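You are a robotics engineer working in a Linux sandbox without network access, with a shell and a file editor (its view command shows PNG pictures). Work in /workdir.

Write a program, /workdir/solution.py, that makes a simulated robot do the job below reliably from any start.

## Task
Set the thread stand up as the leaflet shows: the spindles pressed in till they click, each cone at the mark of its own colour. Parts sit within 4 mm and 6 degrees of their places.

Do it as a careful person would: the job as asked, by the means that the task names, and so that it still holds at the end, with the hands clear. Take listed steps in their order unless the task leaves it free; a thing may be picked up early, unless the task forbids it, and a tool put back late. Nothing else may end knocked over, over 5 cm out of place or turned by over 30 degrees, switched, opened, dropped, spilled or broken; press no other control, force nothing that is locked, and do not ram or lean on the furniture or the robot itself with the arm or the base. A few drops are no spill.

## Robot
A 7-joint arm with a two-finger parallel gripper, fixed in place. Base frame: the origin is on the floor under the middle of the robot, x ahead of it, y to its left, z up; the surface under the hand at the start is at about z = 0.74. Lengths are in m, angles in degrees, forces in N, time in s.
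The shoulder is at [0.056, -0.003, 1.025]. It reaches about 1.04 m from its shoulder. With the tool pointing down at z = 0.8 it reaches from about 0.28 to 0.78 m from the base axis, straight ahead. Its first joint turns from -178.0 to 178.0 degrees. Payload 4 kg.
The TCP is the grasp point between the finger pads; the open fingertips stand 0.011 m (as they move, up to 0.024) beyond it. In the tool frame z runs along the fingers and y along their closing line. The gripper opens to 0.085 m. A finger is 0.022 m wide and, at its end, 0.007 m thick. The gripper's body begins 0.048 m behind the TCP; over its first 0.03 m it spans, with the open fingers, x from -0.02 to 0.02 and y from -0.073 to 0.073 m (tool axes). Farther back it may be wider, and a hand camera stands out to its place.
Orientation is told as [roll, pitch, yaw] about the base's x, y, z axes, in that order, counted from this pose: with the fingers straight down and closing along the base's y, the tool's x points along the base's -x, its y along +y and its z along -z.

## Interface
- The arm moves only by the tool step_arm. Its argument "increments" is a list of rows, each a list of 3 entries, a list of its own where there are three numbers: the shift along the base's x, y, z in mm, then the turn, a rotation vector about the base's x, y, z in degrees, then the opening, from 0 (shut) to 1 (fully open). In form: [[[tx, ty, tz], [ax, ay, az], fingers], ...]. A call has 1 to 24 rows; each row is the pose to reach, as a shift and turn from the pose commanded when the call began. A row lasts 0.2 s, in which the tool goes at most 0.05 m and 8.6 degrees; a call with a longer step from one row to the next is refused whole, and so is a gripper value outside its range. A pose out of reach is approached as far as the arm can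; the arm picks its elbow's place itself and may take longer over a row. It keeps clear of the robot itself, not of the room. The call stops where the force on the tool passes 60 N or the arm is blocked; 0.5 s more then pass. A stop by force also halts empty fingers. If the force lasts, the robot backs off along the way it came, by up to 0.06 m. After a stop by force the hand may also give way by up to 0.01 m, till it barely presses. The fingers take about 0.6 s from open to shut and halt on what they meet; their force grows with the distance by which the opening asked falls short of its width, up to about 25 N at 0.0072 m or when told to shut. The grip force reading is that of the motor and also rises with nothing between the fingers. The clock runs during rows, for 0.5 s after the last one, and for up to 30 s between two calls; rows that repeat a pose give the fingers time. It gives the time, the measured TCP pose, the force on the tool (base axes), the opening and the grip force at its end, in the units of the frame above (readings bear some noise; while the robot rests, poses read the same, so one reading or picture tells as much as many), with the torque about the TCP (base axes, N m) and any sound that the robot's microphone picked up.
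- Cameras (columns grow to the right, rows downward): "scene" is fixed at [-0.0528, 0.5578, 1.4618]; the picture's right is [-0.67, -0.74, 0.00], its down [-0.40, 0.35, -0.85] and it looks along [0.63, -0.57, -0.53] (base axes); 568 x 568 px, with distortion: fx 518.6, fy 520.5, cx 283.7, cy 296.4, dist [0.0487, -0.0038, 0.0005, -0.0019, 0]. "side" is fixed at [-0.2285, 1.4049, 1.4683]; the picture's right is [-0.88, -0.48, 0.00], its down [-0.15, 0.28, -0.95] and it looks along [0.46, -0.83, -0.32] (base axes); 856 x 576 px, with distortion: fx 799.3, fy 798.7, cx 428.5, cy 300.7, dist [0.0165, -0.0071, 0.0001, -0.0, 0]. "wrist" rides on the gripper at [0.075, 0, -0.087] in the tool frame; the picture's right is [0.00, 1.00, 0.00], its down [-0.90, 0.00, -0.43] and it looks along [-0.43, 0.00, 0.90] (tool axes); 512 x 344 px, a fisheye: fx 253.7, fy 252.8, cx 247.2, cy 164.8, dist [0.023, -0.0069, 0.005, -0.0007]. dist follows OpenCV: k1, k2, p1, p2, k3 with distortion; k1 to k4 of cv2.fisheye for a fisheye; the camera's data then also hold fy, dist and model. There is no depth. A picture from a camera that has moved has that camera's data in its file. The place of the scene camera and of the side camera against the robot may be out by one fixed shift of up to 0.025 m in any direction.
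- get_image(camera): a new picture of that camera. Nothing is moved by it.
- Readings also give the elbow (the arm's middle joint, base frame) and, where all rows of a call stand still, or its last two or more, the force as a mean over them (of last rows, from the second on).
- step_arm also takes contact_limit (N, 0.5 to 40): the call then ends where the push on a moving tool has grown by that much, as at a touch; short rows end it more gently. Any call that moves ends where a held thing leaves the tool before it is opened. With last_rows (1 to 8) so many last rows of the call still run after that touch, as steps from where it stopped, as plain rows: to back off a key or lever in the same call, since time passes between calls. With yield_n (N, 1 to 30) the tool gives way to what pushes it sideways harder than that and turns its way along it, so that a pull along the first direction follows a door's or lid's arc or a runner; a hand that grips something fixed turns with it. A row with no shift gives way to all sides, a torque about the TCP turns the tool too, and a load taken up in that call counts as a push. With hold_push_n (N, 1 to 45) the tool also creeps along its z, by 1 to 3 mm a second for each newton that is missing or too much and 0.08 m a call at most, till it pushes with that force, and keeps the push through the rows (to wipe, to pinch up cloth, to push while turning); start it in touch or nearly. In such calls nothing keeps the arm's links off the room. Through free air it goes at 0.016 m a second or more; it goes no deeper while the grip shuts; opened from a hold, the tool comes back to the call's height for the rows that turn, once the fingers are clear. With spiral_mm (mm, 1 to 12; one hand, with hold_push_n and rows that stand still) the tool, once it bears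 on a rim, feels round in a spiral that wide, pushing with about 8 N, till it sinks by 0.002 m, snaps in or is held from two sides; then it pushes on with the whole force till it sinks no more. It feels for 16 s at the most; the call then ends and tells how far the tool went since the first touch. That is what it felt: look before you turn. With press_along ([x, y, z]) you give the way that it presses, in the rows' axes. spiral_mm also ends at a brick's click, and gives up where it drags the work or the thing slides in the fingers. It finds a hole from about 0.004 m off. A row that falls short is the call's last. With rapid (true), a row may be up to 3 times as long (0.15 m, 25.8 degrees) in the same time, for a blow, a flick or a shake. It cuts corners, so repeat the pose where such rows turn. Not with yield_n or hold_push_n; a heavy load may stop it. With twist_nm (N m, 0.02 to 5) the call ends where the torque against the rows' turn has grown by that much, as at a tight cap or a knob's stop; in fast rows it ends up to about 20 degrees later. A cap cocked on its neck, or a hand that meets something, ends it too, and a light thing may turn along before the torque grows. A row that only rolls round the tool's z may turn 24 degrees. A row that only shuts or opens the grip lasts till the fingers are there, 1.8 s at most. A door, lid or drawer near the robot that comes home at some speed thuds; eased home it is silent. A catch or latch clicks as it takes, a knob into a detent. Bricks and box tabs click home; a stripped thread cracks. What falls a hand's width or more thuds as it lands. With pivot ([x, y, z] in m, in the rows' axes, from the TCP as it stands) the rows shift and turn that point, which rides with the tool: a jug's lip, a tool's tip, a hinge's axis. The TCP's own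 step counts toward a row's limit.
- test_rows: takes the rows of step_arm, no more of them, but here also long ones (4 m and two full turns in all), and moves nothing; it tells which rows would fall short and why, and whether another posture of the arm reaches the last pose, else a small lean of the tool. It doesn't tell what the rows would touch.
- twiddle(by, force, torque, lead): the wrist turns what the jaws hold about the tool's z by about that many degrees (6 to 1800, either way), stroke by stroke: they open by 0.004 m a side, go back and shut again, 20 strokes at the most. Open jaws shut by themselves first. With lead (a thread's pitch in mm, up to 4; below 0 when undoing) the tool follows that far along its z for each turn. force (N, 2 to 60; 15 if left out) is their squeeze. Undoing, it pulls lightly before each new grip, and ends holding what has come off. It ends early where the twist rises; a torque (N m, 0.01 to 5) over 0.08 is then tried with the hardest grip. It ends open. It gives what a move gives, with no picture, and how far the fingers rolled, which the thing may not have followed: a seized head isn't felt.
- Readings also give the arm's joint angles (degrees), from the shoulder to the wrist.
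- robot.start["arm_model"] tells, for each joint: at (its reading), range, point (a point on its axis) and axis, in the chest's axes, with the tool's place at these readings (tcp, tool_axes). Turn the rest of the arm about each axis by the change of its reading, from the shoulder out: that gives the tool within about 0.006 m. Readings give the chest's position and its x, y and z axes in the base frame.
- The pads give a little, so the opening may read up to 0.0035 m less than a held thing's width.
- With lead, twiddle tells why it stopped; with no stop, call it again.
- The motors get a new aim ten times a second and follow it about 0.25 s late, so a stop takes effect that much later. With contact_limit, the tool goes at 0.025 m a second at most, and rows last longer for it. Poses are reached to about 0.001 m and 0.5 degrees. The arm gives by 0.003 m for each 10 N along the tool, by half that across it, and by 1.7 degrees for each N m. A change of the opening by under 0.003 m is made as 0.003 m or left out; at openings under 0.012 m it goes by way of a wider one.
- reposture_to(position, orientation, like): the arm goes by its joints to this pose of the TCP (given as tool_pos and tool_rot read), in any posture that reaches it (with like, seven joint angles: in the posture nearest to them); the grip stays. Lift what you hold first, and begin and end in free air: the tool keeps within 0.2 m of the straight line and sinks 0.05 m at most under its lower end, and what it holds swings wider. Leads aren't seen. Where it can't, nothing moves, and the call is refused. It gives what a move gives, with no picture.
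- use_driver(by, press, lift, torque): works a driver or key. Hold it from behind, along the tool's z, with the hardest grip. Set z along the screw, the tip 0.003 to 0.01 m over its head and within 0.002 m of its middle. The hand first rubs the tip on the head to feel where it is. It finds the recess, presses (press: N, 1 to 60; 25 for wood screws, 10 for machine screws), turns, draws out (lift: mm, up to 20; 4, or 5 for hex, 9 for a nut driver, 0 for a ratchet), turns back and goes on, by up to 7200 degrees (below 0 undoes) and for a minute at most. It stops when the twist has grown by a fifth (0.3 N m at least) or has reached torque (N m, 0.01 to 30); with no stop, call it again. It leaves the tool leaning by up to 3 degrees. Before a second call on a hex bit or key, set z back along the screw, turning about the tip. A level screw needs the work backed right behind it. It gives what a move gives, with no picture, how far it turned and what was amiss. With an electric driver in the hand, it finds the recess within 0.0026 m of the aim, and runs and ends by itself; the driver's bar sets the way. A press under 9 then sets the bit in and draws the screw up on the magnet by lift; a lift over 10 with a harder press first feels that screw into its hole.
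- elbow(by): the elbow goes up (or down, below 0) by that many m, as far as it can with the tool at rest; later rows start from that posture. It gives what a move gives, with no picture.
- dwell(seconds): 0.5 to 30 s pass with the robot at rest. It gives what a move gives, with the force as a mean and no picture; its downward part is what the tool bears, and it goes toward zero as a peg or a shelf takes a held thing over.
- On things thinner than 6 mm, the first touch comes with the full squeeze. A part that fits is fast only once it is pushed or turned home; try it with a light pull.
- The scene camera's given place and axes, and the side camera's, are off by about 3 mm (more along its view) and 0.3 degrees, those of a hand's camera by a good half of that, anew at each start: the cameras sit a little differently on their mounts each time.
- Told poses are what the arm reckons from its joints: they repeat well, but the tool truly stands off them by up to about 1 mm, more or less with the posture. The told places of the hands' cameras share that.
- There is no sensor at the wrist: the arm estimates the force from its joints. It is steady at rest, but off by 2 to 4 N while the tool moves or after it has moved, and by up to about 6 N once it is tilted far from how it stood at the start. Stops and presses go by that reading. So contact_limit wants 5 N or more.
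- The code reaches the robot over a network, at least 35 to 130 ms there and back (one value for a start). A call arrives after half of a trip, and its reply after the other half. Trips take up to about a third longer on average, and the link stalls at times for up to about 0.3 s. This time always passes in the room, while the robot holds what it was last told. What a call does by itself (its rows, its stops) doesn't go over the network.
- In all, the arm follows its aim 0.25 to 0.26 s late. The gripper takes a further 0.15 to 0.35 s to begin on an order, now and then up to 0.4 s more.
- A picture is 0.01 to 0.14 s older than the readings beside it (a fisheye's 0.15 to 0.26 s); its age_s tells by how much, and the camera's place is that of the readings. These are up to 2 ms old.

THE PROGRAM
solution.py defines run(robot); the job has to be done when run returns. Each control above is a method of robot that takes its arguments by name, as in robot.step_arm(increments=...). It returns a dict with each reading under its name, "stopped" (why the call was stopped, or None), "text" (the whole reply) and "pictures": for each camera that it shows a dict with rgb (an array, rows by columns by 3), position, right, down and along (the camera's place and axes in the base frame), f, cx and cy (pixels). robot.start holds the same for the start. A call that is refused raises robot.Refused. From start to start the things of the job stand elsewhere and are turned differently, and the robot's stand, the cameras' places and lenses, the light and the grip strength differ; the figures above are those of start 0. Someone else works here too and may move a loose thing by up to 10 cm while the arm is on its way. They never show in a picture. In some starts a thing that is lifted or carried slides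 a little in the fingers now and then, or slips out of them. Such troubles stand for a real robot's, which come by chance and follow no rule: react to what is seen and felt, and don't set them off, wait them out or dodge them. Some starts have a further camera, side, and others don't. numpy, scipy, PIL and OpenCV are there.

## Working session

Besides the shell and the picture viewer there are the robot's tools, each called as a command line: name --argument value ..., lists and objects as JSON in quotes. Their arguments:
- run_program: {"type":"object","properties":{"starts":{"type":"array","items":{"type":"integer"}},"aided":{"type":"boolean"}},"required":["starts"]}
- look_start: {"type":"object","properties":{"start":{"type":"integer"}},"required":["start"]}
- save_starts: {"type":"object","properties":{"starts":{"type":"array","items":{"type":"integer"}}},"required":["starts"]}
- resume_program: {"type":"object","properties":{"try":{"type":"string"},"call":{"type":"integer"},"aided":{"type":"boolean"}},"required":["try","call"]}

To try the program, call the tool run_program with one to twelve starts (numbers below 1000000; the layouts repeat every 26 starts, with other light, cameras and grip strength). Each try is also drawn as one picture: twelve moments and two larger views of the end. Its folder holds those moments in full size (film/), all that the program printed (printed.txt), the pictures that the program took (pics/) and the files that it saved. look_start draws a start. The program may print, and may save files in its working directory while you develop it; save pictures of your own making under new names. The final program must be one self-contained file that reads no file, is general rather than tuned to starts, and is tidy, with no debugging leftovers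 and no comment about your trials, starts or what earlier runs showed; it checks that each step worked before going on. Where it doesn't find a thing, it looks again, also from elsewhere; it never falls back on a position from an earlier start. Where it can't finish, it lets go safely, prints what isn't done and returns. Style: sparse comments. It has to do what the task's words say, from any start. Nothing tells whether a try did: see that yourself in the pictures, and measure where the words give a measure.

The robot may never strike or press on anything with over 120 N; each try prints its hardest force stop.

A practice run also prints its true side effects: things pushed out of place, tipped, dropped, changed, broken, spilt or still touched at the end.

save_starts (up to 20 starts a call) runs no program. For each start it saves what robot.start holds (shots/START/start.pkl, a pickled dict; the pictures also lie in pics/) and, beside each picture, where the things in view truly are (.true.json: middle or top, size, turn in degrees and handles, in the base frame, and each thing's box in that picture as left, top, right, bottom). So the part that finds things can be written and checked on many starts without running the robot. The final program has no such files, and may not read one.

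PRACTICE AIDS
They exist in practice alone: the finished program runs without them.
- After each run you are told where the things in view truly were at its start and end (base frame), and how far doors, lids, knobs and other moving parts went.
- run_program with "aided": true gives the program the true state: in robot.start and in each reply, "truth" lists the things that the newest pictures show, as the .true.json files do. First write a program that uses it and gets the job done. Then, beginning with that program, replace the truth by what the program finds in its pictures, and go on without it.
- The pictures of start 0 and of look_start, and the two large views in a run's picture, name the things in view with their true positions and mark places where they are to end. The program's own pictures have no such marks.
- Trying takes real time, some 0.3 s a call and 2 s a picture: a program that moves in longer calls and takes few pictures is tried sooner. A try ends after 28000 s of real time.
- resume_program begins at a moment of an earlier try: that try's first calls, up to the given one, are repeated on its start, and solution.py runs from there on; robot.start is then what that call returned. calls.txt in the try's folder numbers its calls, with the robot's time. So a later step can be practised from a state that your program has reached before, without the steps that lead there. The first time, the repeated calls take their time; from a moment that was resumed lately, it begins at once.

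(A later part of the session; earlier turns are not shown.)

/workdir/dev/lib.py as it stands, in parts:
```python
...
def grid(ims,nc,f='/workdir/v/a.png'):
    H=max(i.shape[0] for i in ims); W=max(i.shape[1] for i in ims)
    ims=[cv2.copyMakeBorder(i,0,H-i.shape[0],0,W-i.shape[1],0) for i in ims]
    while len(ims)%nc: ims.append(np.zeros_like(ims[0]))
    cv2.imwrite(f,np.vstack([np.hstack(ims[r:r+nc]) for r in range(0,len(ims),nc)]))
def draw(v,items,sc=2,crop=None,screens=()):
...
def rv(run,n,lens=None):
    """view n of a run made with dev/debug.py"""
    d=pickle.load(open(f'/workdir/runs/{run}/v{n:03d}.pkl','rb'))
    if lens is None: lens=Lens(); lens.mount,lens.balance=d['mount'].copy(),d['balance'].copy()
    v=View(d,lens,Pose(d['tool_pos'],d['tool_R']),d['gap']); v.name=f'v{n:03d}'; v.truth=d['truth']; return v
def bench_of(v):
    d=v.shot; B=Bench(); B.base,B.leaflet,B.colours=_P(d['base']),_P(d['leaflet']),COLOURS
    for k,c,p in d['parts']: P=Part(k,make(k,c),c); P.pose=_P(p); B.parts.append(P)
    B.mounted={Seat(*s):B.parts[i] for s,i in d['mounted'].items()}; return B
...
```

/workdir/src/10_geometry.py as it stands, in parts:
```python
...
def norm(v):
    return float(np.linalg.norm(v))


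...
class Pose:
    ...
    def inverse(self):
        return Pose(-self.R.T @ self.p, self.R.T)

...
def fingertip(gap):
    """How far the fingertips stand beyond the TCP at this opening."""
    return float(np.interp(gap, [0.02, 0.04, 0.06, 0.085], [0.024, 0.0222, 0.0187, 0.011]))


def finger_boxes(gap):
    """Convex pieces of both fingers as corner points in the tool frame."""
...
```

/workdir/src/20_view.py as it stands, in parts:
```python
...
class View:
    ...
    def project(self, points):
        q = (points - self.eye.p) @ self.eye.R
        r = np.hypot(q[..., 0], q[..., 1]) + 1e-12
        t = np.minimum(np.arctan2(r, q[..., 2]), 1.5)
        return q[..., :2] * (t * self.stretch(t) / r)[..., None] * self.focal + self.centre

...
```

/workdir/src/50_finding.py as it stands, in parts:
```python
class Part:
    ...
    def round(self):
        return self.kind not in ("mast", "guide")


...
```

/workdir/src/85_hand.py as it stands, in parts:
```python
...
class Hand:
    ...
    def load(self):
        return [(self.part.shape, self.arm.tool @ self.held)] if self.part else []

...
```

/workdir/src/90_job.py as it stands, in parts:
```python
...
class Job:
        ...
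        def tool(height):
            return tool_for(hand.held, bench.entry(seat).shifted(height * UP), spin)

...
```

```bash
cd /workdir && sed -n '178,380p' runs/010_start8/log.txt | grep -v "^    pic" | cut -c1-170
```

```text
== mount pad ('pad', 1) try 1 t 414.5 call 118
      #119 t416 step 613.6,-209.1,912.6 r -0,-22,0 F 0,-1,-0 gap 66.8    
 plan pad lean 20 h 0.003 at 528.5,249.6,759.0 tilt 1.6 ERR -0.5,-0.4,1.0 truetilt 0
      #120 t428 repo 492.0,265.3,848.9 r 2,-20,60 F 1,-2,2 gap 66.8    dq 1
      #122 t429 step 527.1,245.1,822.0 r 2,-20,60 F -0,0,1 gap 66.8    
  track pad proof 0.46 by 0.45,0.48 len 275,309 at 529.5,250.4,758.1 tilt 0.3 ERR 0.5,0.4,0.1 truetilt 0 
      #124 t430 step 527.4,246.2,822.1 r 0,-20,60 F -1,0,1 gap 66.8    
      #125 t432 step 527.9,245.9,771.2 r 0,-20,60 F 0,-0,2 gap 66.8 {'contact_limit': 8}   
  track pad proof 0.49 by 0.45,0.45,0.65 len 276,309,359 at 529.1,250.2,758.6 tilt 0.3 ERR 0.1,0.2,0.6 truetilt 0 
      #127 t434 step 526.2,246.2,771.3 r 0,-20,60 F 0,-1,2 gap 66.8    
      #128 t435 step 526.2,246.2,771.3 r 0,-20,60 F 0,-1,2 gap 54.7    
      #129 t436 step 526.1,246.2,771.7 r 0,-20,60 F 0,-1,2 gap 45.5    
      #130 t438 step 526.2,246.5,822.0 r 0,-20,60 F 0,-1,-1 gap 45.5    
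  load True sup 0.68 foot moved -0.3,-0.6,1.3 at 529.4,251.2,807.7 tilt 0.2 ERR 0.4,1.2,-0.3 truetilt 0 foot 529.4,251.2,804.7
      #132 t440 step 526.5,246.4,901.7 r 0,-20,60 F 1,-1,-0 gap 45.5    
      #133 t443 repo 609.1,-150.3,901.2 r 0,-20,10 F 0,1,-0 gap 45.5    dq 2
      #134 t444 step 609.5,-150.4,882.6 r 0,-20,10 F 0,-0,2 gap 45.5    
  load True sup 0.61 foot moved -0.7,0.1,0.9 at 615.4,-149.2,868.9 tilt 0.1 ERR 1.4,0.8,-0.1 truetilt 1 foot 615.4,-149.2,865.9
  base True 614.8,-149.6,740.1 -0.03 sup 0.77 len 1056
      #136 t445 step 608.8,-150.7,863.0 r 0,-20,10 F -0,-0,1 gap 45.5    
  load True sup 0.68 foot moved -0.7,0.2,0.7 at 614.6,-149.4,849.5 tilt 0.0 ERR 0.6,0.6,0.5 truetilt 1 foot 614.6,-149.4,846.5
  base True 614.8,-149.6,740.2 -0.04 sup 0.82 len 892,956
      #138 t446 step 609.2,-150.7,860.8 r 0,-20,10 F 1,-0,2 gap 45.5    
 OFFSET (0, 1.8)
      #139 t447 step 608.4,-149.2,860.7 r 0,-20,10 F 0,-0,1 gap 45.5    
 sink from base 614.8,-149.6,740.2
      #140 t448 step 608.9,-149.5,855.2 r 0,-20,10 F 1,-1,1 gap 45.5    
  load True sup 0.67 foot moved -0.6,0.2,0.6 at 614.6,-148.2,841.8 tilt 0.5 ERR 0.6,0.8,0.8 truetilt 0 foot 614.5,-148.2,838.8
      #142 t450 step 608.9,-149.9,852.7 r 0,-20,10 F 1,-2,3 gap 45.5   stopped in row 3: the held thing left the tool; the commanded pose is  
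      #143 t451 step 608.9,-149.8,852.7 r 0,-20,10 F 1,-1,1 gap 45.5    
  load True sup 0.65 foot moved -1.0,0.1,-1.4 at 614.5,-148.7,841.2 tilt 2.5 ERR 0.5,0.3,0.2 truetilt 2 foot 614.3,-148.7,838.2
      #145 t452 step 609.3,-149.5,852.4 r 0,-20,10 F 1,-2,2 gap 45.2    
  load True sup 0.56 foot moved -0.9,0.1,-2.0 at 614.6,-148.5,841.5 tilt 3.0 ERR 0.6,0.5,0.5 truetilt 3 foot 614.4,-148.5,838.5
      #147 t453 step 608.6,-149.4,843.9 r 0,-20,10 F 1,-2,1 gap 45.2    
  load False sup 0.02 foot moved -0.9,0.1,-2.0 at 613.9,-148.4,832.9 tilt 3.1 ERR 0.9,1.6,-11.1 truetilt 26 foot 613.7,-148.3,829.9
      #149 t455 step 608.6,-149.1,844.2 r 0,-20,10 F 0,-1,1 gap 66.1    
!! SETBACK the pad slipped from the fingers call 149
      #150 t456 step 608.4,-149.4,884.5 r 0,-20,10 F -1,-1,-1 gap 66.1    
== search pad call 150
      #151 t458 step 608.4,-149.4,884.5 r 0,-20,10 F -1,-1,-1 gap 85.1    
      #152 t459 repo 544.4,-210.9,943.2 r 0,-15,5 F 2,0,0 gap 85.1    dq 1
      #154 t461 repo 614.4,-148.2,949.8 r 0,0,5 F -1,-2,1 gap 85.1    dq 2
      #156 t464 repo 575.7,-95.5,943.3 r -0,-15,5 F 1,-1,-0 gap 85.1    dq 1
  detect pad at 614.4,-150.2,762.9 tilt 1.9 ERR 0.4,0.8,-0.1 truetilt 0
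== mount pad ('pad', 1) try 2 t 463.6 call 157
 done Seat(kind='pad', slot=1) True clicked False
== mount pad ('pad', 2) try 2 t 463.6 call 157
      #158 t465 step 575.8,-95.4,943.0 r -0,-15,5 F 1,-1,-0 gap 66.1    
 plan pad lean 5 h 0.003 at 572.6,-262.5,762.1 tilt 1.0 ERR 1.6,0.5,-0.9 truetilt 180
      #159 t471 repo 570.7,-222.6,857.9 r 1,-5,0 F 1,0,1 gap 66.1    dq 1
      #161 t472 step 570.8,-263.3,832.1 r 1,-5,0 F 0,-0,1 gap 66.1    
  track pad proof 0.58 by 0.61,0.58 len 241,275 at 572.8,-262.2,761.7 tilt 1.5 ERR 1.8,0.8,-1.3 truetilt 180 
      #163 t473 step 570.7,-262.4,831.9 r 0,-6,0 F 0,-2,-0 gap 66.1    
      #164 t476 step 570.7,-262.4,781.6 r 0,-6,0 F 1,-1,1 gap 66.1 {'contact_limit': 8}   
  track pad proof 0.53 by 0.61,0.53,0.48 len 242,276,349 at 572.5,-262.0,762.7 tilt 0.7 ERR 1.5,1.0,-0.3 truetilt 180 
      #166 t477 step 570.7,-262.4,781.8 r 0,-6,0 F 1,-1,1 gap 55.3    
      #167 t479 step 570.7,-263.5,782.4 r 0,-7,-0 F 1,-2,3 gap 47.5   stopped in row 2: the held thing left the tool; the commanded pose is  
      #168 t481 step 570.9,-263.8,832.5 r 0,-7,0 F 0,-1,1 gap 46.4    
  load False sup 0.03 foot moved 0.0,0.0,0.0 at 572.7,-263.8,812.8 tilt 1.6 ERR 16.7,6.2,54.8 truetilt 139 foot 572.8,-263.8,809.8
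      #170 t482 step 570.9,-263.8,832.6 r 0,-7,0 F 0,-1,1 gap 66.4    
!! SETBACK the pad slipped from the fingers call 170
      #171 t484 step 570.4,-263.8,872.1 r 0,-7,0 F -0,-1,0 gap 66.4    
== search pad call 171
      #172 t485 step 570.4,-263.8,872.1 r 0,-7,0 F -0,-1,0 gap 85.1    
      #173 t486 repo 491.1,-310.3,942.8 r 0,-15,-7 F 1,0,-1 gap 85.1    dq 2
      #175 t488 repo 572.7,-263.8,949.7 r 0,-0,-7 F -0,-1,-0 gap 85.1    dq 3
      #177 t491 repo 546.8,-204.1,943.1 r 0,-15,-7 F 1,-2,0 gap 85.1    dq 0
  detect pad at 557.5,-269.5,756.4 tilt 15.5 head -176 ERR 1.5,0.5,-1.6 truetilt 139
== mount pad ('pad', 2) try 3 t 490.8 call 178
      #179 t492 step 546.9,-204.1,943.0 r 0,-15,-7 F 1,-2,0 gap 66.4    
 plan pad lean 20 h 0.003 at 557.5,-269.5,756.4 tilt 15.5 head -176 ERR 1.5,0.5,-1.6 truetilt 139
      #180 t502 repo 574.6,-167.5,899.9 r 11,-29,-1 F 0,-0,1 gap 66.4    dq 1
      #181 t506 repo 546.7,-229.6,847.8 r 2,-36,-1 F 1,-1,1 gap 66.4    dq 1
      #183 t507 step 546.4,-270.1,821.3 r 2,-36,-1 F 0,2,1 gap 66.4    
  track pad proof 0.53 by 0.51,0.61 len 312,349 at 557.4,-268.7,758.7 tilt 37.9 head -179 ERR 1.4,1.3,0.7 truetilt 139 
 plan pad lean 20 h 0.003 at 557.4,-268.7,758.7 tilt 37.9 head -179 ERR 1.4,1.3,0.7 truetilt 139
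      #185 t523 step 546.0,-270.1,862.1 r 2,-36,-1 F 1,-0,-1 gap 66.4    
      #186 t527 repo 528.2,-265.7,842.6 r -20,12,111 F -0,-0,1 gap 66.4    dq 1
      #187 t532 repo 574.7,-288.9,869.8 r 28,6,-132 F 0,-0,-0 gap 66.4    dq 2
      #189 t535 repo 549.6,-263.6,866.1 r 28,6,-132 F 0,0,0 gap 66.4    dq 3
      #190 t537 repo 549.8,-263.7,826.3 r 28,6,-132 F -0,0,0 gap 66.4    dq 3
  track pad proof 0.61 by 0.61,0.61 len 225,269 at 556.9,-268.7,758.3 tilt 41.6 head -179 ERR 0.9,1.3,0.3 truetilt 139 
      #192 t538 step 547.4,-263.5,825.4 r 31,8,-132 F 0,-1,-0 gap 66.4    
      #193 t541 step 547.9,-263.4,775.8 r 31,8,-132 F 1,-1,2 gap 66.4 {'contact_limit': 8}   
  track pad proof 0.56 by 0.58,0.62,0.45 len 226,269,344 at 557.0,-268.7,758.5 tilt 41.6 head -179 ERR 1.0,1.3,0.5 truetilt 139 
      #195 t543 step 547.8,-263.2,775.1 r 31,8,-132 F -0,0,2 gap 54.4    
      #196 t544 step 547.8,-263.2,775.1 r 31,8,-132 F 0,0,1 gap 46.8    
      #197 t545 step 548.0,-263.8,825.3 r 31,8,-132 F 0,0,-2 gap 46.4    
  load False sup 0.02 foot moved 0.0,0.0,0.0 at 556.9,-269.1,808.5 tilt 41.6 head -179 ERR -0.1,2.9,49.5 truetilt 139 foot 558.9,-269.1,806.3
      #199 t547 step 547.9,-263.7,825.0 r 31,8,-132 F 0,0,-2 gap 66.4    
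!! SETBACK the pad slipped from the fingers call 199
      #200 t548 step 547.9,-263.4,864.8 r 31,8,-132 F 2,-0,-2 gap 66.4    
== search pad call 200
      #201 t550 step 547.9,-263.4,864.8 r 31,8,-132 F 2,-0,-2 gap 85.1    
      #202 t554 repo 451.2,-339.2,868.2 r -2,18,104 F 1,-0,-0 gap 85.1    dq 3
      #203 t558 repo 474.8,-314.2,942.8 r -0,-15,-8 F -1,-0,-0 gap 85.1    dq 0
      #205 t560 repo 557.2,-269.0,949.7 r 0,0,-9 F 0,-2,0 gap 85.1    dq 4
      #207 t562 repo 531.7,-208.0,943.2 r 0,-15,-8 F 2,-1,-1 gap 85.1    dq 1
  detect pad at 557.3,-272.0,758.9 tilt 14.0 head 179 ERR 0.3,0.0,-0.1 truetilt 139
== mount pad ('pad', 2) try 4 t 562.1 call 208
      #209 t564 step 531.8,-208.2,943.2 r 0,-15,-8 F 2,-1,-1 gap 66.4    
 plan pad lean 20 h 0.003 at 557.3,-272.0,758.9 tilt 14.0 head 179 ERR 0.3,0.0,-0.1 truetilt 139
      #210 t576 repo 558.8,-163.0,890.5 r 12,-25,-8 F -0,-0,1 gap 66.4    dq 1
      #211 t579 repo 552.6,-231.3,852.3 r 2,-34,-11 F 1,1,-1 gap 66.4    dq 1
      #213 t580 step 545.8,-270.3,825.3 r 2,-34,-11 F -0,0,-0 gap 66.4    
  track pad proof 0.53 by 0.49,0.65 len 301,338 at 558.7,-271.8,758.9 tilt 38.1 head 180 ERR 1.7,0.2,-0.1 truetilt 139 
 plan pad lean -20 h 0.003 at 558.7,-271.8,758.9 tilt 38.1 head 180 ERR 1.7,0.2,-0.1 truetilt 139
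      #215 t597 repo 546.2,-270.5,866.4 r 3,-34,-11 F -0,-0,-2 gap 66.4    dq 2
      #216 t600 repo 526.3,-241.5,865.2 r -28,-6,46 F 0,0,-2 gap 66.4    dq 2
      #217 t601 step 526.6,-241.0,831.9 r -28,-6,46 F 0,-1,1 gap 66.4    
      #219 t602 step 549.9,-267.1,826.1 r -28,-6,46 F -0,2,0 gap 66.4    
  track pad proof 0.77 by 0.77,0.78 len 275,302 at 558.3,-271.5,758.6 tilt 39.2 head -178 ERR 1.3,0.5,-0.4 truetilt 139 
      #221 t604 step 550.5,-267.2,825.5 r -28,-8,47 F -0,0,-1 gap 66.4    
      #222 t606 step 550.2,-267.0,775.8 r -28,-8,47 F 1,-0,1 gap 66.4 {'contact_limit': 8}   
  track pad proof 0.73 by 0.79,0.75,0.63 len 275,303,399 at 558.4,-271.5,758.5 tilt 39.8 head -178 ERR 1.4,0.5,-0.5 truetilt 139 
      #224 t608 step 550.2,-267.0,775.8 r -28,-8,47 F 1,-0,1 gap 54.4    
      #225 t609 step 550.0,-267.0,776.0 r -28,-8,47 F 0,-0,2 gap 46.8    
      #226 t611 step 550.3,-267.0,825.8 r -28,-8,47 F 0,-0,-3 gap 46.8    
  load True sup 0.66 foot moved -0.2,-0.5,0.8 at 559.6,-272.1,807.9 tilt 41.2 head -175 ERR 2.6,0.9,-1.1 truetilt 137 foot 561.5,-272.0,805.6
      #228 t612 step 550.2,-266.6,866.1 r -28,-8,47 F -0,-1,-2 gap 46.8    
      #229 t615 repo 428.6,-201.0,866.0 r -28,-8,47 F 2,-0,-1 gap 46.8    dq 1
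      #230 t618 repo 526.9,-75.9,876.6 r -17,-25,51 F 0,-3,0 gap 46.8    dq 1
      #231 t621 repo 519.6,27.1,868.3 r 8,-24,44 F 1,-2,0 gap 46.8    dq 1
      #232 t623 repo 475.6,34.7,865.0 r 18,-1,37 F 2,1,0 gap 46.8    dq 1
      #233 t626 repo 478.4,-34.5,887.2 r 0,23,20 F 0,0,0 gap 46.8    dq 1
      #234 t629 repo 622.9,-46.8,887.2 r 0,23,20 F -0,-1,1 gap 46.8    dq 2
  load True sup 0.79 foot moved -0.1,-0.1,-0.1 at 615.8,-49.4,868.8 tilt 0.3 ERR 0.8,0.6,-1.2 truetilt 176 foot 615.8,-49.4,865.8
  base True 614.3,-149.6,740.2 0.04 sup 0.83 len 1076
      #236 t630 step 620.9,-47.1,867.6 r 0,23,20 F -0,-0,1 gap 46.8    
  load True sup 0.76 foot moved -0.2,-0.4,-0.7 at 614.3,-49.9,849.7 tilt 1.4 ERR 1.3,1.1,-0.3 truetilt 176 foot 614.2,-50.0,846.7
  base True 614.6,-149.7,740.3 0.05 sup 0.78 len 1099,1142
      #238 t631 step 620.9,-47.8,865.0 r 0,21,20 F -1,-1,3 gap 46.8    
 OFFSET (4, 0)
      #239 t632 step 624.2,-45.8,865.1 r 0,21,20 F 1,-1,1 gap 46.8    
 sink from base 614.6,-149.7,740.3
      #240 t634 step 625.0,-45.7,860.0 r 0,21,20 F 1,-0,4 gap 46.8    
  load True sup 0.70 foot moved -0.4,-0.1,1.0 at 618.3,-48.2,840.3 tilt 1.8 ERR 1.3,0.8,-2.7 truetilt 170 foot 618.2,-48.2,837.3
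      #242 t635 step 624.6,-45.2,856.3 r 0,21,20 F 1,-0,2 gap 46.8    
  load True sup 0.00 foot moved 0.0,0.0,0.0 at 618.6,-46.6,832.7 tilt 31.8 head 20 ERR 0.6,1.4,-8.3 truetilt 145 foot 617.1,-47.2,830.1
      #244 t636 step 624.4,-45.9,856.8 r 0,21,20 F 1,1,2 gap 46.8   stopped in row 2: the held thing left the tool; the commanded pose is  
      #245 t637 step 624.3,-46.0,856.9 r 0,21,20 F 1,-0,2 gap 46.8    
  load True sup 0.21 foot moved -0.1,0.4,0.0 at 618.4,-46.9,833.1 tilt 34.0 head 21 ERR 0.4,2.1,-7.9 truetilt 144 foot 616.8,-47.5,830.6
      #247 t638 step 623.6,-45.7,855.6 r 0,21,20 F 2,-0,1 gap 46.8    
  load True sup 0.20 foot moved -0.2,0.5,-0.4 at 617.9,-46.4,832.2 tilt 34.9 head 21 ERR 0.9,2.6,-7.8 truetilt 143 foot 616.3,-47.0,829.7
      #249 t640 step 623.1,-46.3,855.7 r 0,21,20 F 1,1,1 gap 46.8    
  load True sup 0.22 foot moved -0.2,0.5,-0.8 at 617.5,-47.0,832.7 tilt 33.9 head 21 ERR 1.5,2.0,-8.3 truetilt 143 foot 615.9,-47.6,830.2
      #251 t641 step 621.7,-46.8,855.9 r 0,21,20 F 1,1,1 gap 46.4    
  load True sup 0.20 foot moved -0.9,0.8,-3.0 at 617.4,-46.7,834.7 tilt 33.9 head 21 ERR 1.4,2.3,-5.3 truetilt 143 foot 615.8,-47.3,832.2
      #253 t642 step 620.3,-47.3,855.9 r 0,21,20 F 0,0,1 gap 46.4    
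  load True sup 0.18 foot moved -1.5,0.8,-4.7 at 617.0,-46.9,836.1 tilt 33.5 head 21 ERR 1.0,2.1,-3.9 truetilt 143 foot 615.5,-47.5,833.6
      #255 t644 step 620.3,-47.2,855.8 r 0,21,20 F 0,0,1 gap 46.4    
  load True sup 0.17 foot moved -1.6,0.8,-4.6 at 617.0,-46.8,835.9 tilt 32.6 head 20 ERR 1.0,2.2,-4.1 truetilt 143 foot 615.5,-47.4,833.3
      #257 t645 step 619.2,-47.6,856.1 r 0,21,20 F 1,0,2 gap 46.4    
  load False sup 0.15 foot moved -1.6,0.8,-4.6 at 615.9,-47.2,836.2 tilt 32.6 head 20 ERR -0.1,1.8,-4.8 truetilt 142 foot 614.4,-47.8,833.6
      #259 t646 step 619.2,-47.6,856.1 r 0,21,20 F 1,-0,2 gap 66.4    
!! SETBACK the pad slipped from the fingers call 259
      #260 t648 step 619.3,-47.4,896.6 r 0,21,20 F 0,-1,-1 gap 66.4    
```

```bash
cd /workdir && grep -n -E "pic v0(4[0-9]|5[0-9]|6[0-9]|7[0-9])" runs/010_start8/log.txt | awk '{print $3,$4}' | tr '\n' ' '; cat > dev/t30.py <<'E'
from lib import *
run=sys.argv[1]; ims=[]
for n in map(int,sys.argv[2:]):
    v=rv(run,n); B=bench_of(v)
    T=[t for t in v.truth if t['name']=='felt pad']; T=min(T,key=lambda t:norm(np.array(t['centre'])-v.tool.p))
    print(n,'pad in tool',1000*(v.tool.inverse()@np.array(T['centre'])),'gap',v.gap,'tip',fingertip(v.gap),v.lens.mount*1000)
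    im=draw(v,[(p.shape,p.pose) for p in B.parts if p.kind=='pad' and p.pose],2)
    for c in finger_boxes(v.gap)[:2]:
        for q in v.project(v.tool@c): cv2.circle(im,tuple(np.round(q*2).astype(int)),3,(0,0,255),-1)
    ims.append(im[200:688,200:824])
grid(ims,2)
E
cd dev && python3 t30.py 010_start8 57 58 66 67
```

```text
v040 #116 v041 #118 v042 #121 v043 #123 v044 #126 v045 #131 v046 #135 v047 #137 v048 #141 v049 #144 v050 #146 v051 #148 v052 #153 v053 #155 v054 #157 v055 #160 v056 #162 v057 #165 v058 #169 v059 #174 v060 #176 v061 #178 v062 #182 v063 #184 v064 #188 v065 #191 v066 #194 v067 #198 v068 #204 v069 #206 v070 #208 v071 #212 v072 #214 v073 #218 v074 #220 v075 #223 v076 #227 v077 #235 v078 #237 v079 #241 57 pad in tool [ 1.81 -0.6  18.51] gap 0.0661 tip 0.016821199999999998 [ 0.38 -0.34 -0.47 -2.2  -0.52 -0.52]
58 pad in tool [23.36 -6.33 72.28] gap 0.0464 tip 0.02108 [ 0.38 -0.34 -0.47 -2.2  -0.52 -0.52]
66 pad in tool [-1.97 -0.18 20.55] gap 0.0664 tip 0.016728800000000002 [ 0.38 -0.34 -0.47 -2.2  -0.52 -0.52]
67 pad in tool [ -9.54 -23.36  62.51] gap 0.0464 tip 0.02108 [ 0.38 -0.34 -0.47 -2.2  -0.52 -0.52]
```

View /workdir/v/a.png

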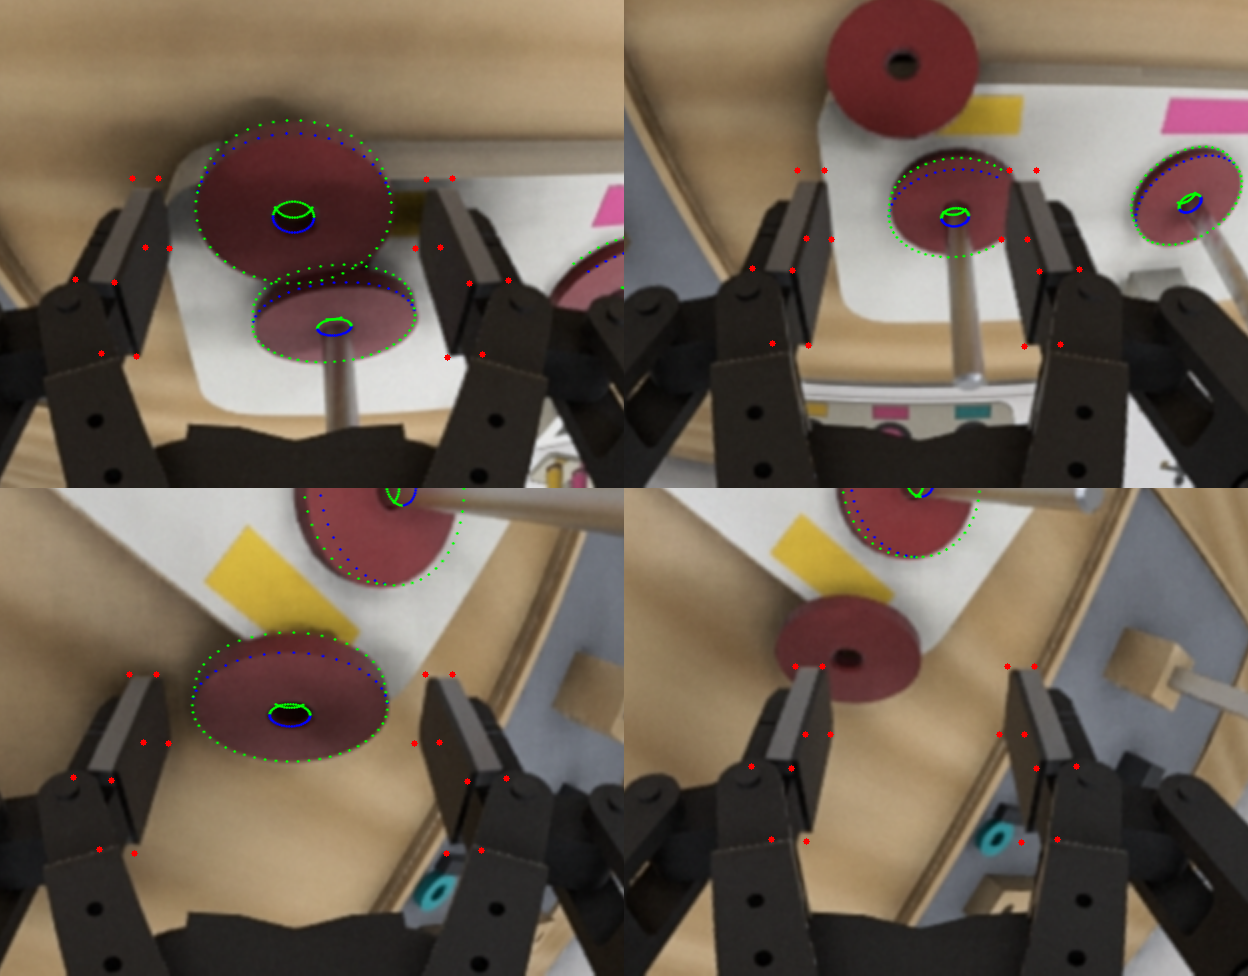

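```bash
cd /workdir && cat > dev/t31.py <<'E'
import pickle,glob,sys
for run in sys.argv[1:]:
    print(run); last=None
    for f in sorted(glob.glob(f'/workdir/runs/{run}/v*.pkl')):
        d=pickle.load(open(f,'rb')); T={t['name']:t for t in d['truth']}
        row=[(n[:10],T[n]['centre'],T[n].get('tilt'),T[n].get('yaw')) for n in ('guide mast','thread guide') if n in T and abs(T[n]['centre'][1]-d['base'][0][1])<0.01] if d['base'] else []
        if row and row!=last: print('  ',f[-7:-4],row)
        last=row or last
    print([ (t['name'],t['centre']) for t in d['truth'] if 'base' in t['name']], d['base'][0])
E
python3 dev/t31.py 009_start0 009_start1 009_start9 009_start15 009_start20 | cut -c1-170 | awk '/^009/{c=0} {c++; if (c<=14 || /^\[/) print}'; ls runs/009_start1 | grep -v pkl
```

```text
009_start0
   123 [('guide mast', [0.674, -0.15, 0.937], 0, -89.0)]
   124 [('guide mast', [0.677, -0.15, 0.919], 2, -89.0)]
   125 [('guide mast', [0.674, -0.15, 0.885], 0, -90.0)]
   131 [('guide mast', [0.674, -0.15, 0.885], 0, -90.0), ('thread gui', [0.647, -0.15, 1.045], 0, -90.0)]
   132 [('guide mast', [0.674, -0.15, 0.885], 0, -90.0), ('thread gui', [0.646, -0.151, 1.027], 0, -90.0)]
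   133 [('guide mast', [0.671, -0.15, 0.885], 1, -90.0), ('thread gui', [0.64, -0.151, 1.003], 4, -90.0)]
   138 [('guide mast', [0.674, -0.15, 0.885], 0, -90.0), ('thread gui', [0.64, -0.15, 1.053], 4, -90.0)]
   139 [('guide mast', [0.674, -0.15, 0.885], 0, -90.0), ('thread gui', [0.646, -0.15, 1.046], 0, -90.0)]
   140 [('guide mast', [0.674, -0.15, 0.885], 0, -90.0), ('thread gui', [0.646, -0.15, 1.027], 0, -90.0)]
   141 [('guide mast', [0.671, -0.15, 0.885], 1, -90.0), ('thread gui', [0.64, -0.15, 1.003], 4, -90.0)]
   146 [('guide mast', [0.674, -0.15, 0.885], 0, -90.0), ('thread gui', [0.64, -0.149, 1.052], 4, -90.0)]
   147 [('guide mast', [0.674, -0.15, 0.885], 0, -90.0), ('thread gui', [0.646, -0.15, 1.045], 0, -90.0)]
   148 [('guide mast', [0.674, -0.15, 0.885], 0, -90.0), ('thread gui', [0.646, -0.15, 1.027], 0, -90.0)]
[('thread stand base', [0.628, -0.15, 0.763])] [ 0.61402388 -0.1493435   0.74      ]
009_start1
   124 [('guide mast', [0.673, -0.15, 0.939], 0, -89.0)]
   125 [('guide mast', [0.674, -0.15, 0.919], 0, -90.0)]
   126 [('guide mast', [0.674, -0.15, 0.885], 0, -89.0)]
   132 [('guide mast', [0.674, -0.15, 0.885], 0, -89.0), ('thread gui', [0.647, -0.15, 1.047], 0, -89.0)]
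   133 [('guide mast', [0.674, -0.15, 0.885], 0, -89.0), ('thread gui', [0.646, -0.151, 1.028], 0, -89.0)]
   134 [('guide mast', [0.671, -0.15, 0.885], 1, -90.0), ('thread gui', [0.64, -0.15, 1.003], 4, -90.0)]
   139 [('guide mast', [0.674, -0.15, 0.885], 0, -90.0), ('thread gui', [0.64, -0.149, 1.052], 4, -90.0)]
   140 [('guide mast', [0.674, -0.15, 0.885], 0, -90.0), ('thread gui', [0.647, -0.151, 1.048], 0, -90.0)]
   141 [('guide mast', [0.674, -0.15, 0.885], 0, -90.0), ('thread gui', [0.645, -0.15, 1.029], 0, -90.0)]
   142 [('guide mast', [0.671, -0.15, 0.885], 1, -90.0), ('thread gui', [0.64, -0.15, 1.003], 4, -90.0)]
   147 [('guide mast', [0.674, -0.15, 0.885], 0, -90.0), ('thread gui', [0.64, -0.15, 1.052], 4, -90.0)]
   148 [('guide mast', [0.674, -0.15, 0.885], 0, -90.0), ('thread gui', [0.646, -0.151, 1.047], 0, -90.0)]
   149 [('guide mast', [0.674, -0.15, 0.885], 0, -90.0), ('thread gui', [0.646, -0.151, 1.028], 0, -90.0)]
[('thread stand base', [0.628, -0.15, 0.763])] [ 0.61353422 -0.15084628  0.74      ]
009_start9
   120 [('guide mast', [0.723, -0.099, 0.937], 0, -90.0)]
   121 [('guide mast', [0.723, -0.099, 0.918], 0, -90.0)]
   122 [('guide mast', [0.724, -0.1, 0.885], 0, -90.0)]
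   128 [('guide mast', [0.724, -0.1, 0.885], 0, -90.0), ('thread gui', [0.697, -0.1, 1.046], 0, -90.0)]
   129 [('guide mast', [0.724, -0.1, 0.885], 0, -90.0), ('thread gui', [0.697, -0.1, 1.027], 0, -91.0)]
   130 [('guide mast', [0.721, -0.1, 0.885], 1, -90.0), ('thread gui', [0.69, -0.1, 1.003], 4, -90.0)]
   135 [('guide mast', [0.724, -0.1, 0.885], 0, -90.0), ('thread gui', [0.69, -0.101, 1.053], 4, -90.0)]
   136 [('guide mast', [0.724, -0.1, 0.885], 0, -90.0), ('thread gui', [0.697, -0.1, 1.046], 1, -90.0)]
   137 [('guide mast', [0.724, -0.1, 0.885], 0, -90.0), ('thread gui', [0.696, -0.1, 1.027], 1, -90.0)]
   138 [('guide mast', [0.721, -0.1, 0.885], 1, -90.0), ('thread gui', [0.69, -0.1, 1.003], 4, -90.0)]
   143 [('guide mast', [0.724, -0.1, 0.885], 0, -90.0), ('thread gui', [0.69, -0.102, 1.052], 4, -90.0)]
   144 [('guide mast', [0.724, -0.1, 0.885], 0, -90.0), ('thread gui', [0.696, -0.101, 1.047], 0, -90.0)]
   145 [('guide mast', [0.724, -0.1, 0.885], 0, -90.0), ('thread gui', [0.696, -0.099, 1.027], 0, -90.0)]
[('thread stand base', [0.678, -0.1, 0.763])] [ 0.6640422 -0.1007823  0.74     ]
009_start15
   131 [('guide mast', [0.673, -0.05, 0.937], 0, -89.0)]
   132 [('guide mast', [0.677, -0.051, 0.914], 2, -90.0)]
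   133 [('guide mast', [0.674, -0.05, 0.885], 0, -90.0)]
   139 [('guide mast', [0.674, -0.05, 0.885], 0, -90.0), ('thread gui', [0.647, -0.05, 1.045], 0, -90.0)]
   140 [('guide mast', [0.674, -0.05, 0.885], 0, -90.0), ('thread gui', [0.647, -0.05, 1.026], 0, -90.0)]
   141 [('guide mast', [0.671, -0.05, 0.885], 1, -90.0), ('thread gui', [0.64, -0.05, 1.003], 4, -90.0)]
   146 [('guide mast', [0.674, -0.05, 0.885], 0, -90.0), ('thread gui', [0.64, -0.049, 1.052], 4, -90.0)]
   147 [('guide mast', [0.674, -0.05, 0.885], 0, -90.0), ('thread gui', [0.647, -0.051, 1.045], 0, -90.0)]
   148 [('guide mast', [0.674, -0.05, 0.885], 0, -90.0), ('thread gui', [0.647, -0.051, 1.026], 0, -90.0)]
   149 [('guide mast', [0.671, -0.05, 0.885], 1, -90.0), ('thread gui', [0.64, -0.05, 1.003], 4, -90.0)]
   154 [('guide mast', [0.674, -0.05, 0.885], 0, -90.0), ('thread gui', [0.64, -0.049, 1.052], 4, -90.0)]
   155 [('guide mast', [0.674, -0.05, 0.885], 0, -90.0), ('thread gui', [0.648, -0.051, 1.045], 0, -90.0)]
   156 [('guide mast', [0.674, -0.05, 0.885], 0, -90.0), ('thread gui', [0.647, -0.051, 1.025], 0, -90.0)]
[('thread stand base', [0.628, -0.05, 0.763])] [ 0.61315268 -0.05005663  0.74      ]
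009_start20
   124 [('guide mast', [0.674, -0.099, 0.938], 0, -90.0)]
   125 [('guide mast', [0.674, -0.099, 0.919], 0, -90.0)]
   126 [('guide mast', [0.674, -0.1, 0.885], 0, -90.0)]
   132 [('guide mast', [0.674, -0.1, 0.885], 0, -90.0), ('thread gui', [0.648, -0.101, 1.047], 0, -90.0)]
   133 [('guide mast', [0.674, -0.1, 0.885], 0, -90.0), ('thread gui', [0.648, -0.1, 1.027], 0, -90.0)]
   134 [('guide mast', [0.671, -0.1, 0.885], 1, -90.0), ('thread gui', [0.64, -0.1, 1.003], 4, -90.0)]
   139 [('guide mast', [0.674, -0.1, 0.885], 0, -90.0), ('thread gui', [0.64, -0.1, 1.052], 4, -90.0)]
   140 [('guide mast', [0.674, -0.1, 0.885], 0, -90.0), ('thread gui', [0.648, -0.101, 1.046], 0, -90.0)]
   141 [('guide mast', [0.674, -0.1, 0.885], 0, -90.0), ('thread gui', [0.646, -0.101, 1.028], 0, -90.0)]
   142 [('guide mast', [0.671, -0.1, 0.885], 1, -90.0), ('thread gui', [0.64, -0.1, 1.002], 4, -90.0)]
   147 [('guide mast', [0.674, -0.1, 0.885], 0, -90.0), ('thread gui', [0.639, -0.1, 1.053], 4, -90.0)]
   148 [('guide mast', [0.674, -0.1, 0.885], 0, -90.0), ('thread gui', [0.647, -0.1, 1.046], 0, -90.0)]
   149 [('guide mast', [0.674, -0.1, 0.885], 0, -90.0), ('thread gui', [0.645, -0.1, 1.027], 0, -90.0)]
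[('thread stand base', [0.628, -0.1, 0.763])] [ 0.61523881 -0.09971666  0.74      ]
calls.txt
film
film.png
log.txt
pics
printed.txt
solution.py
```

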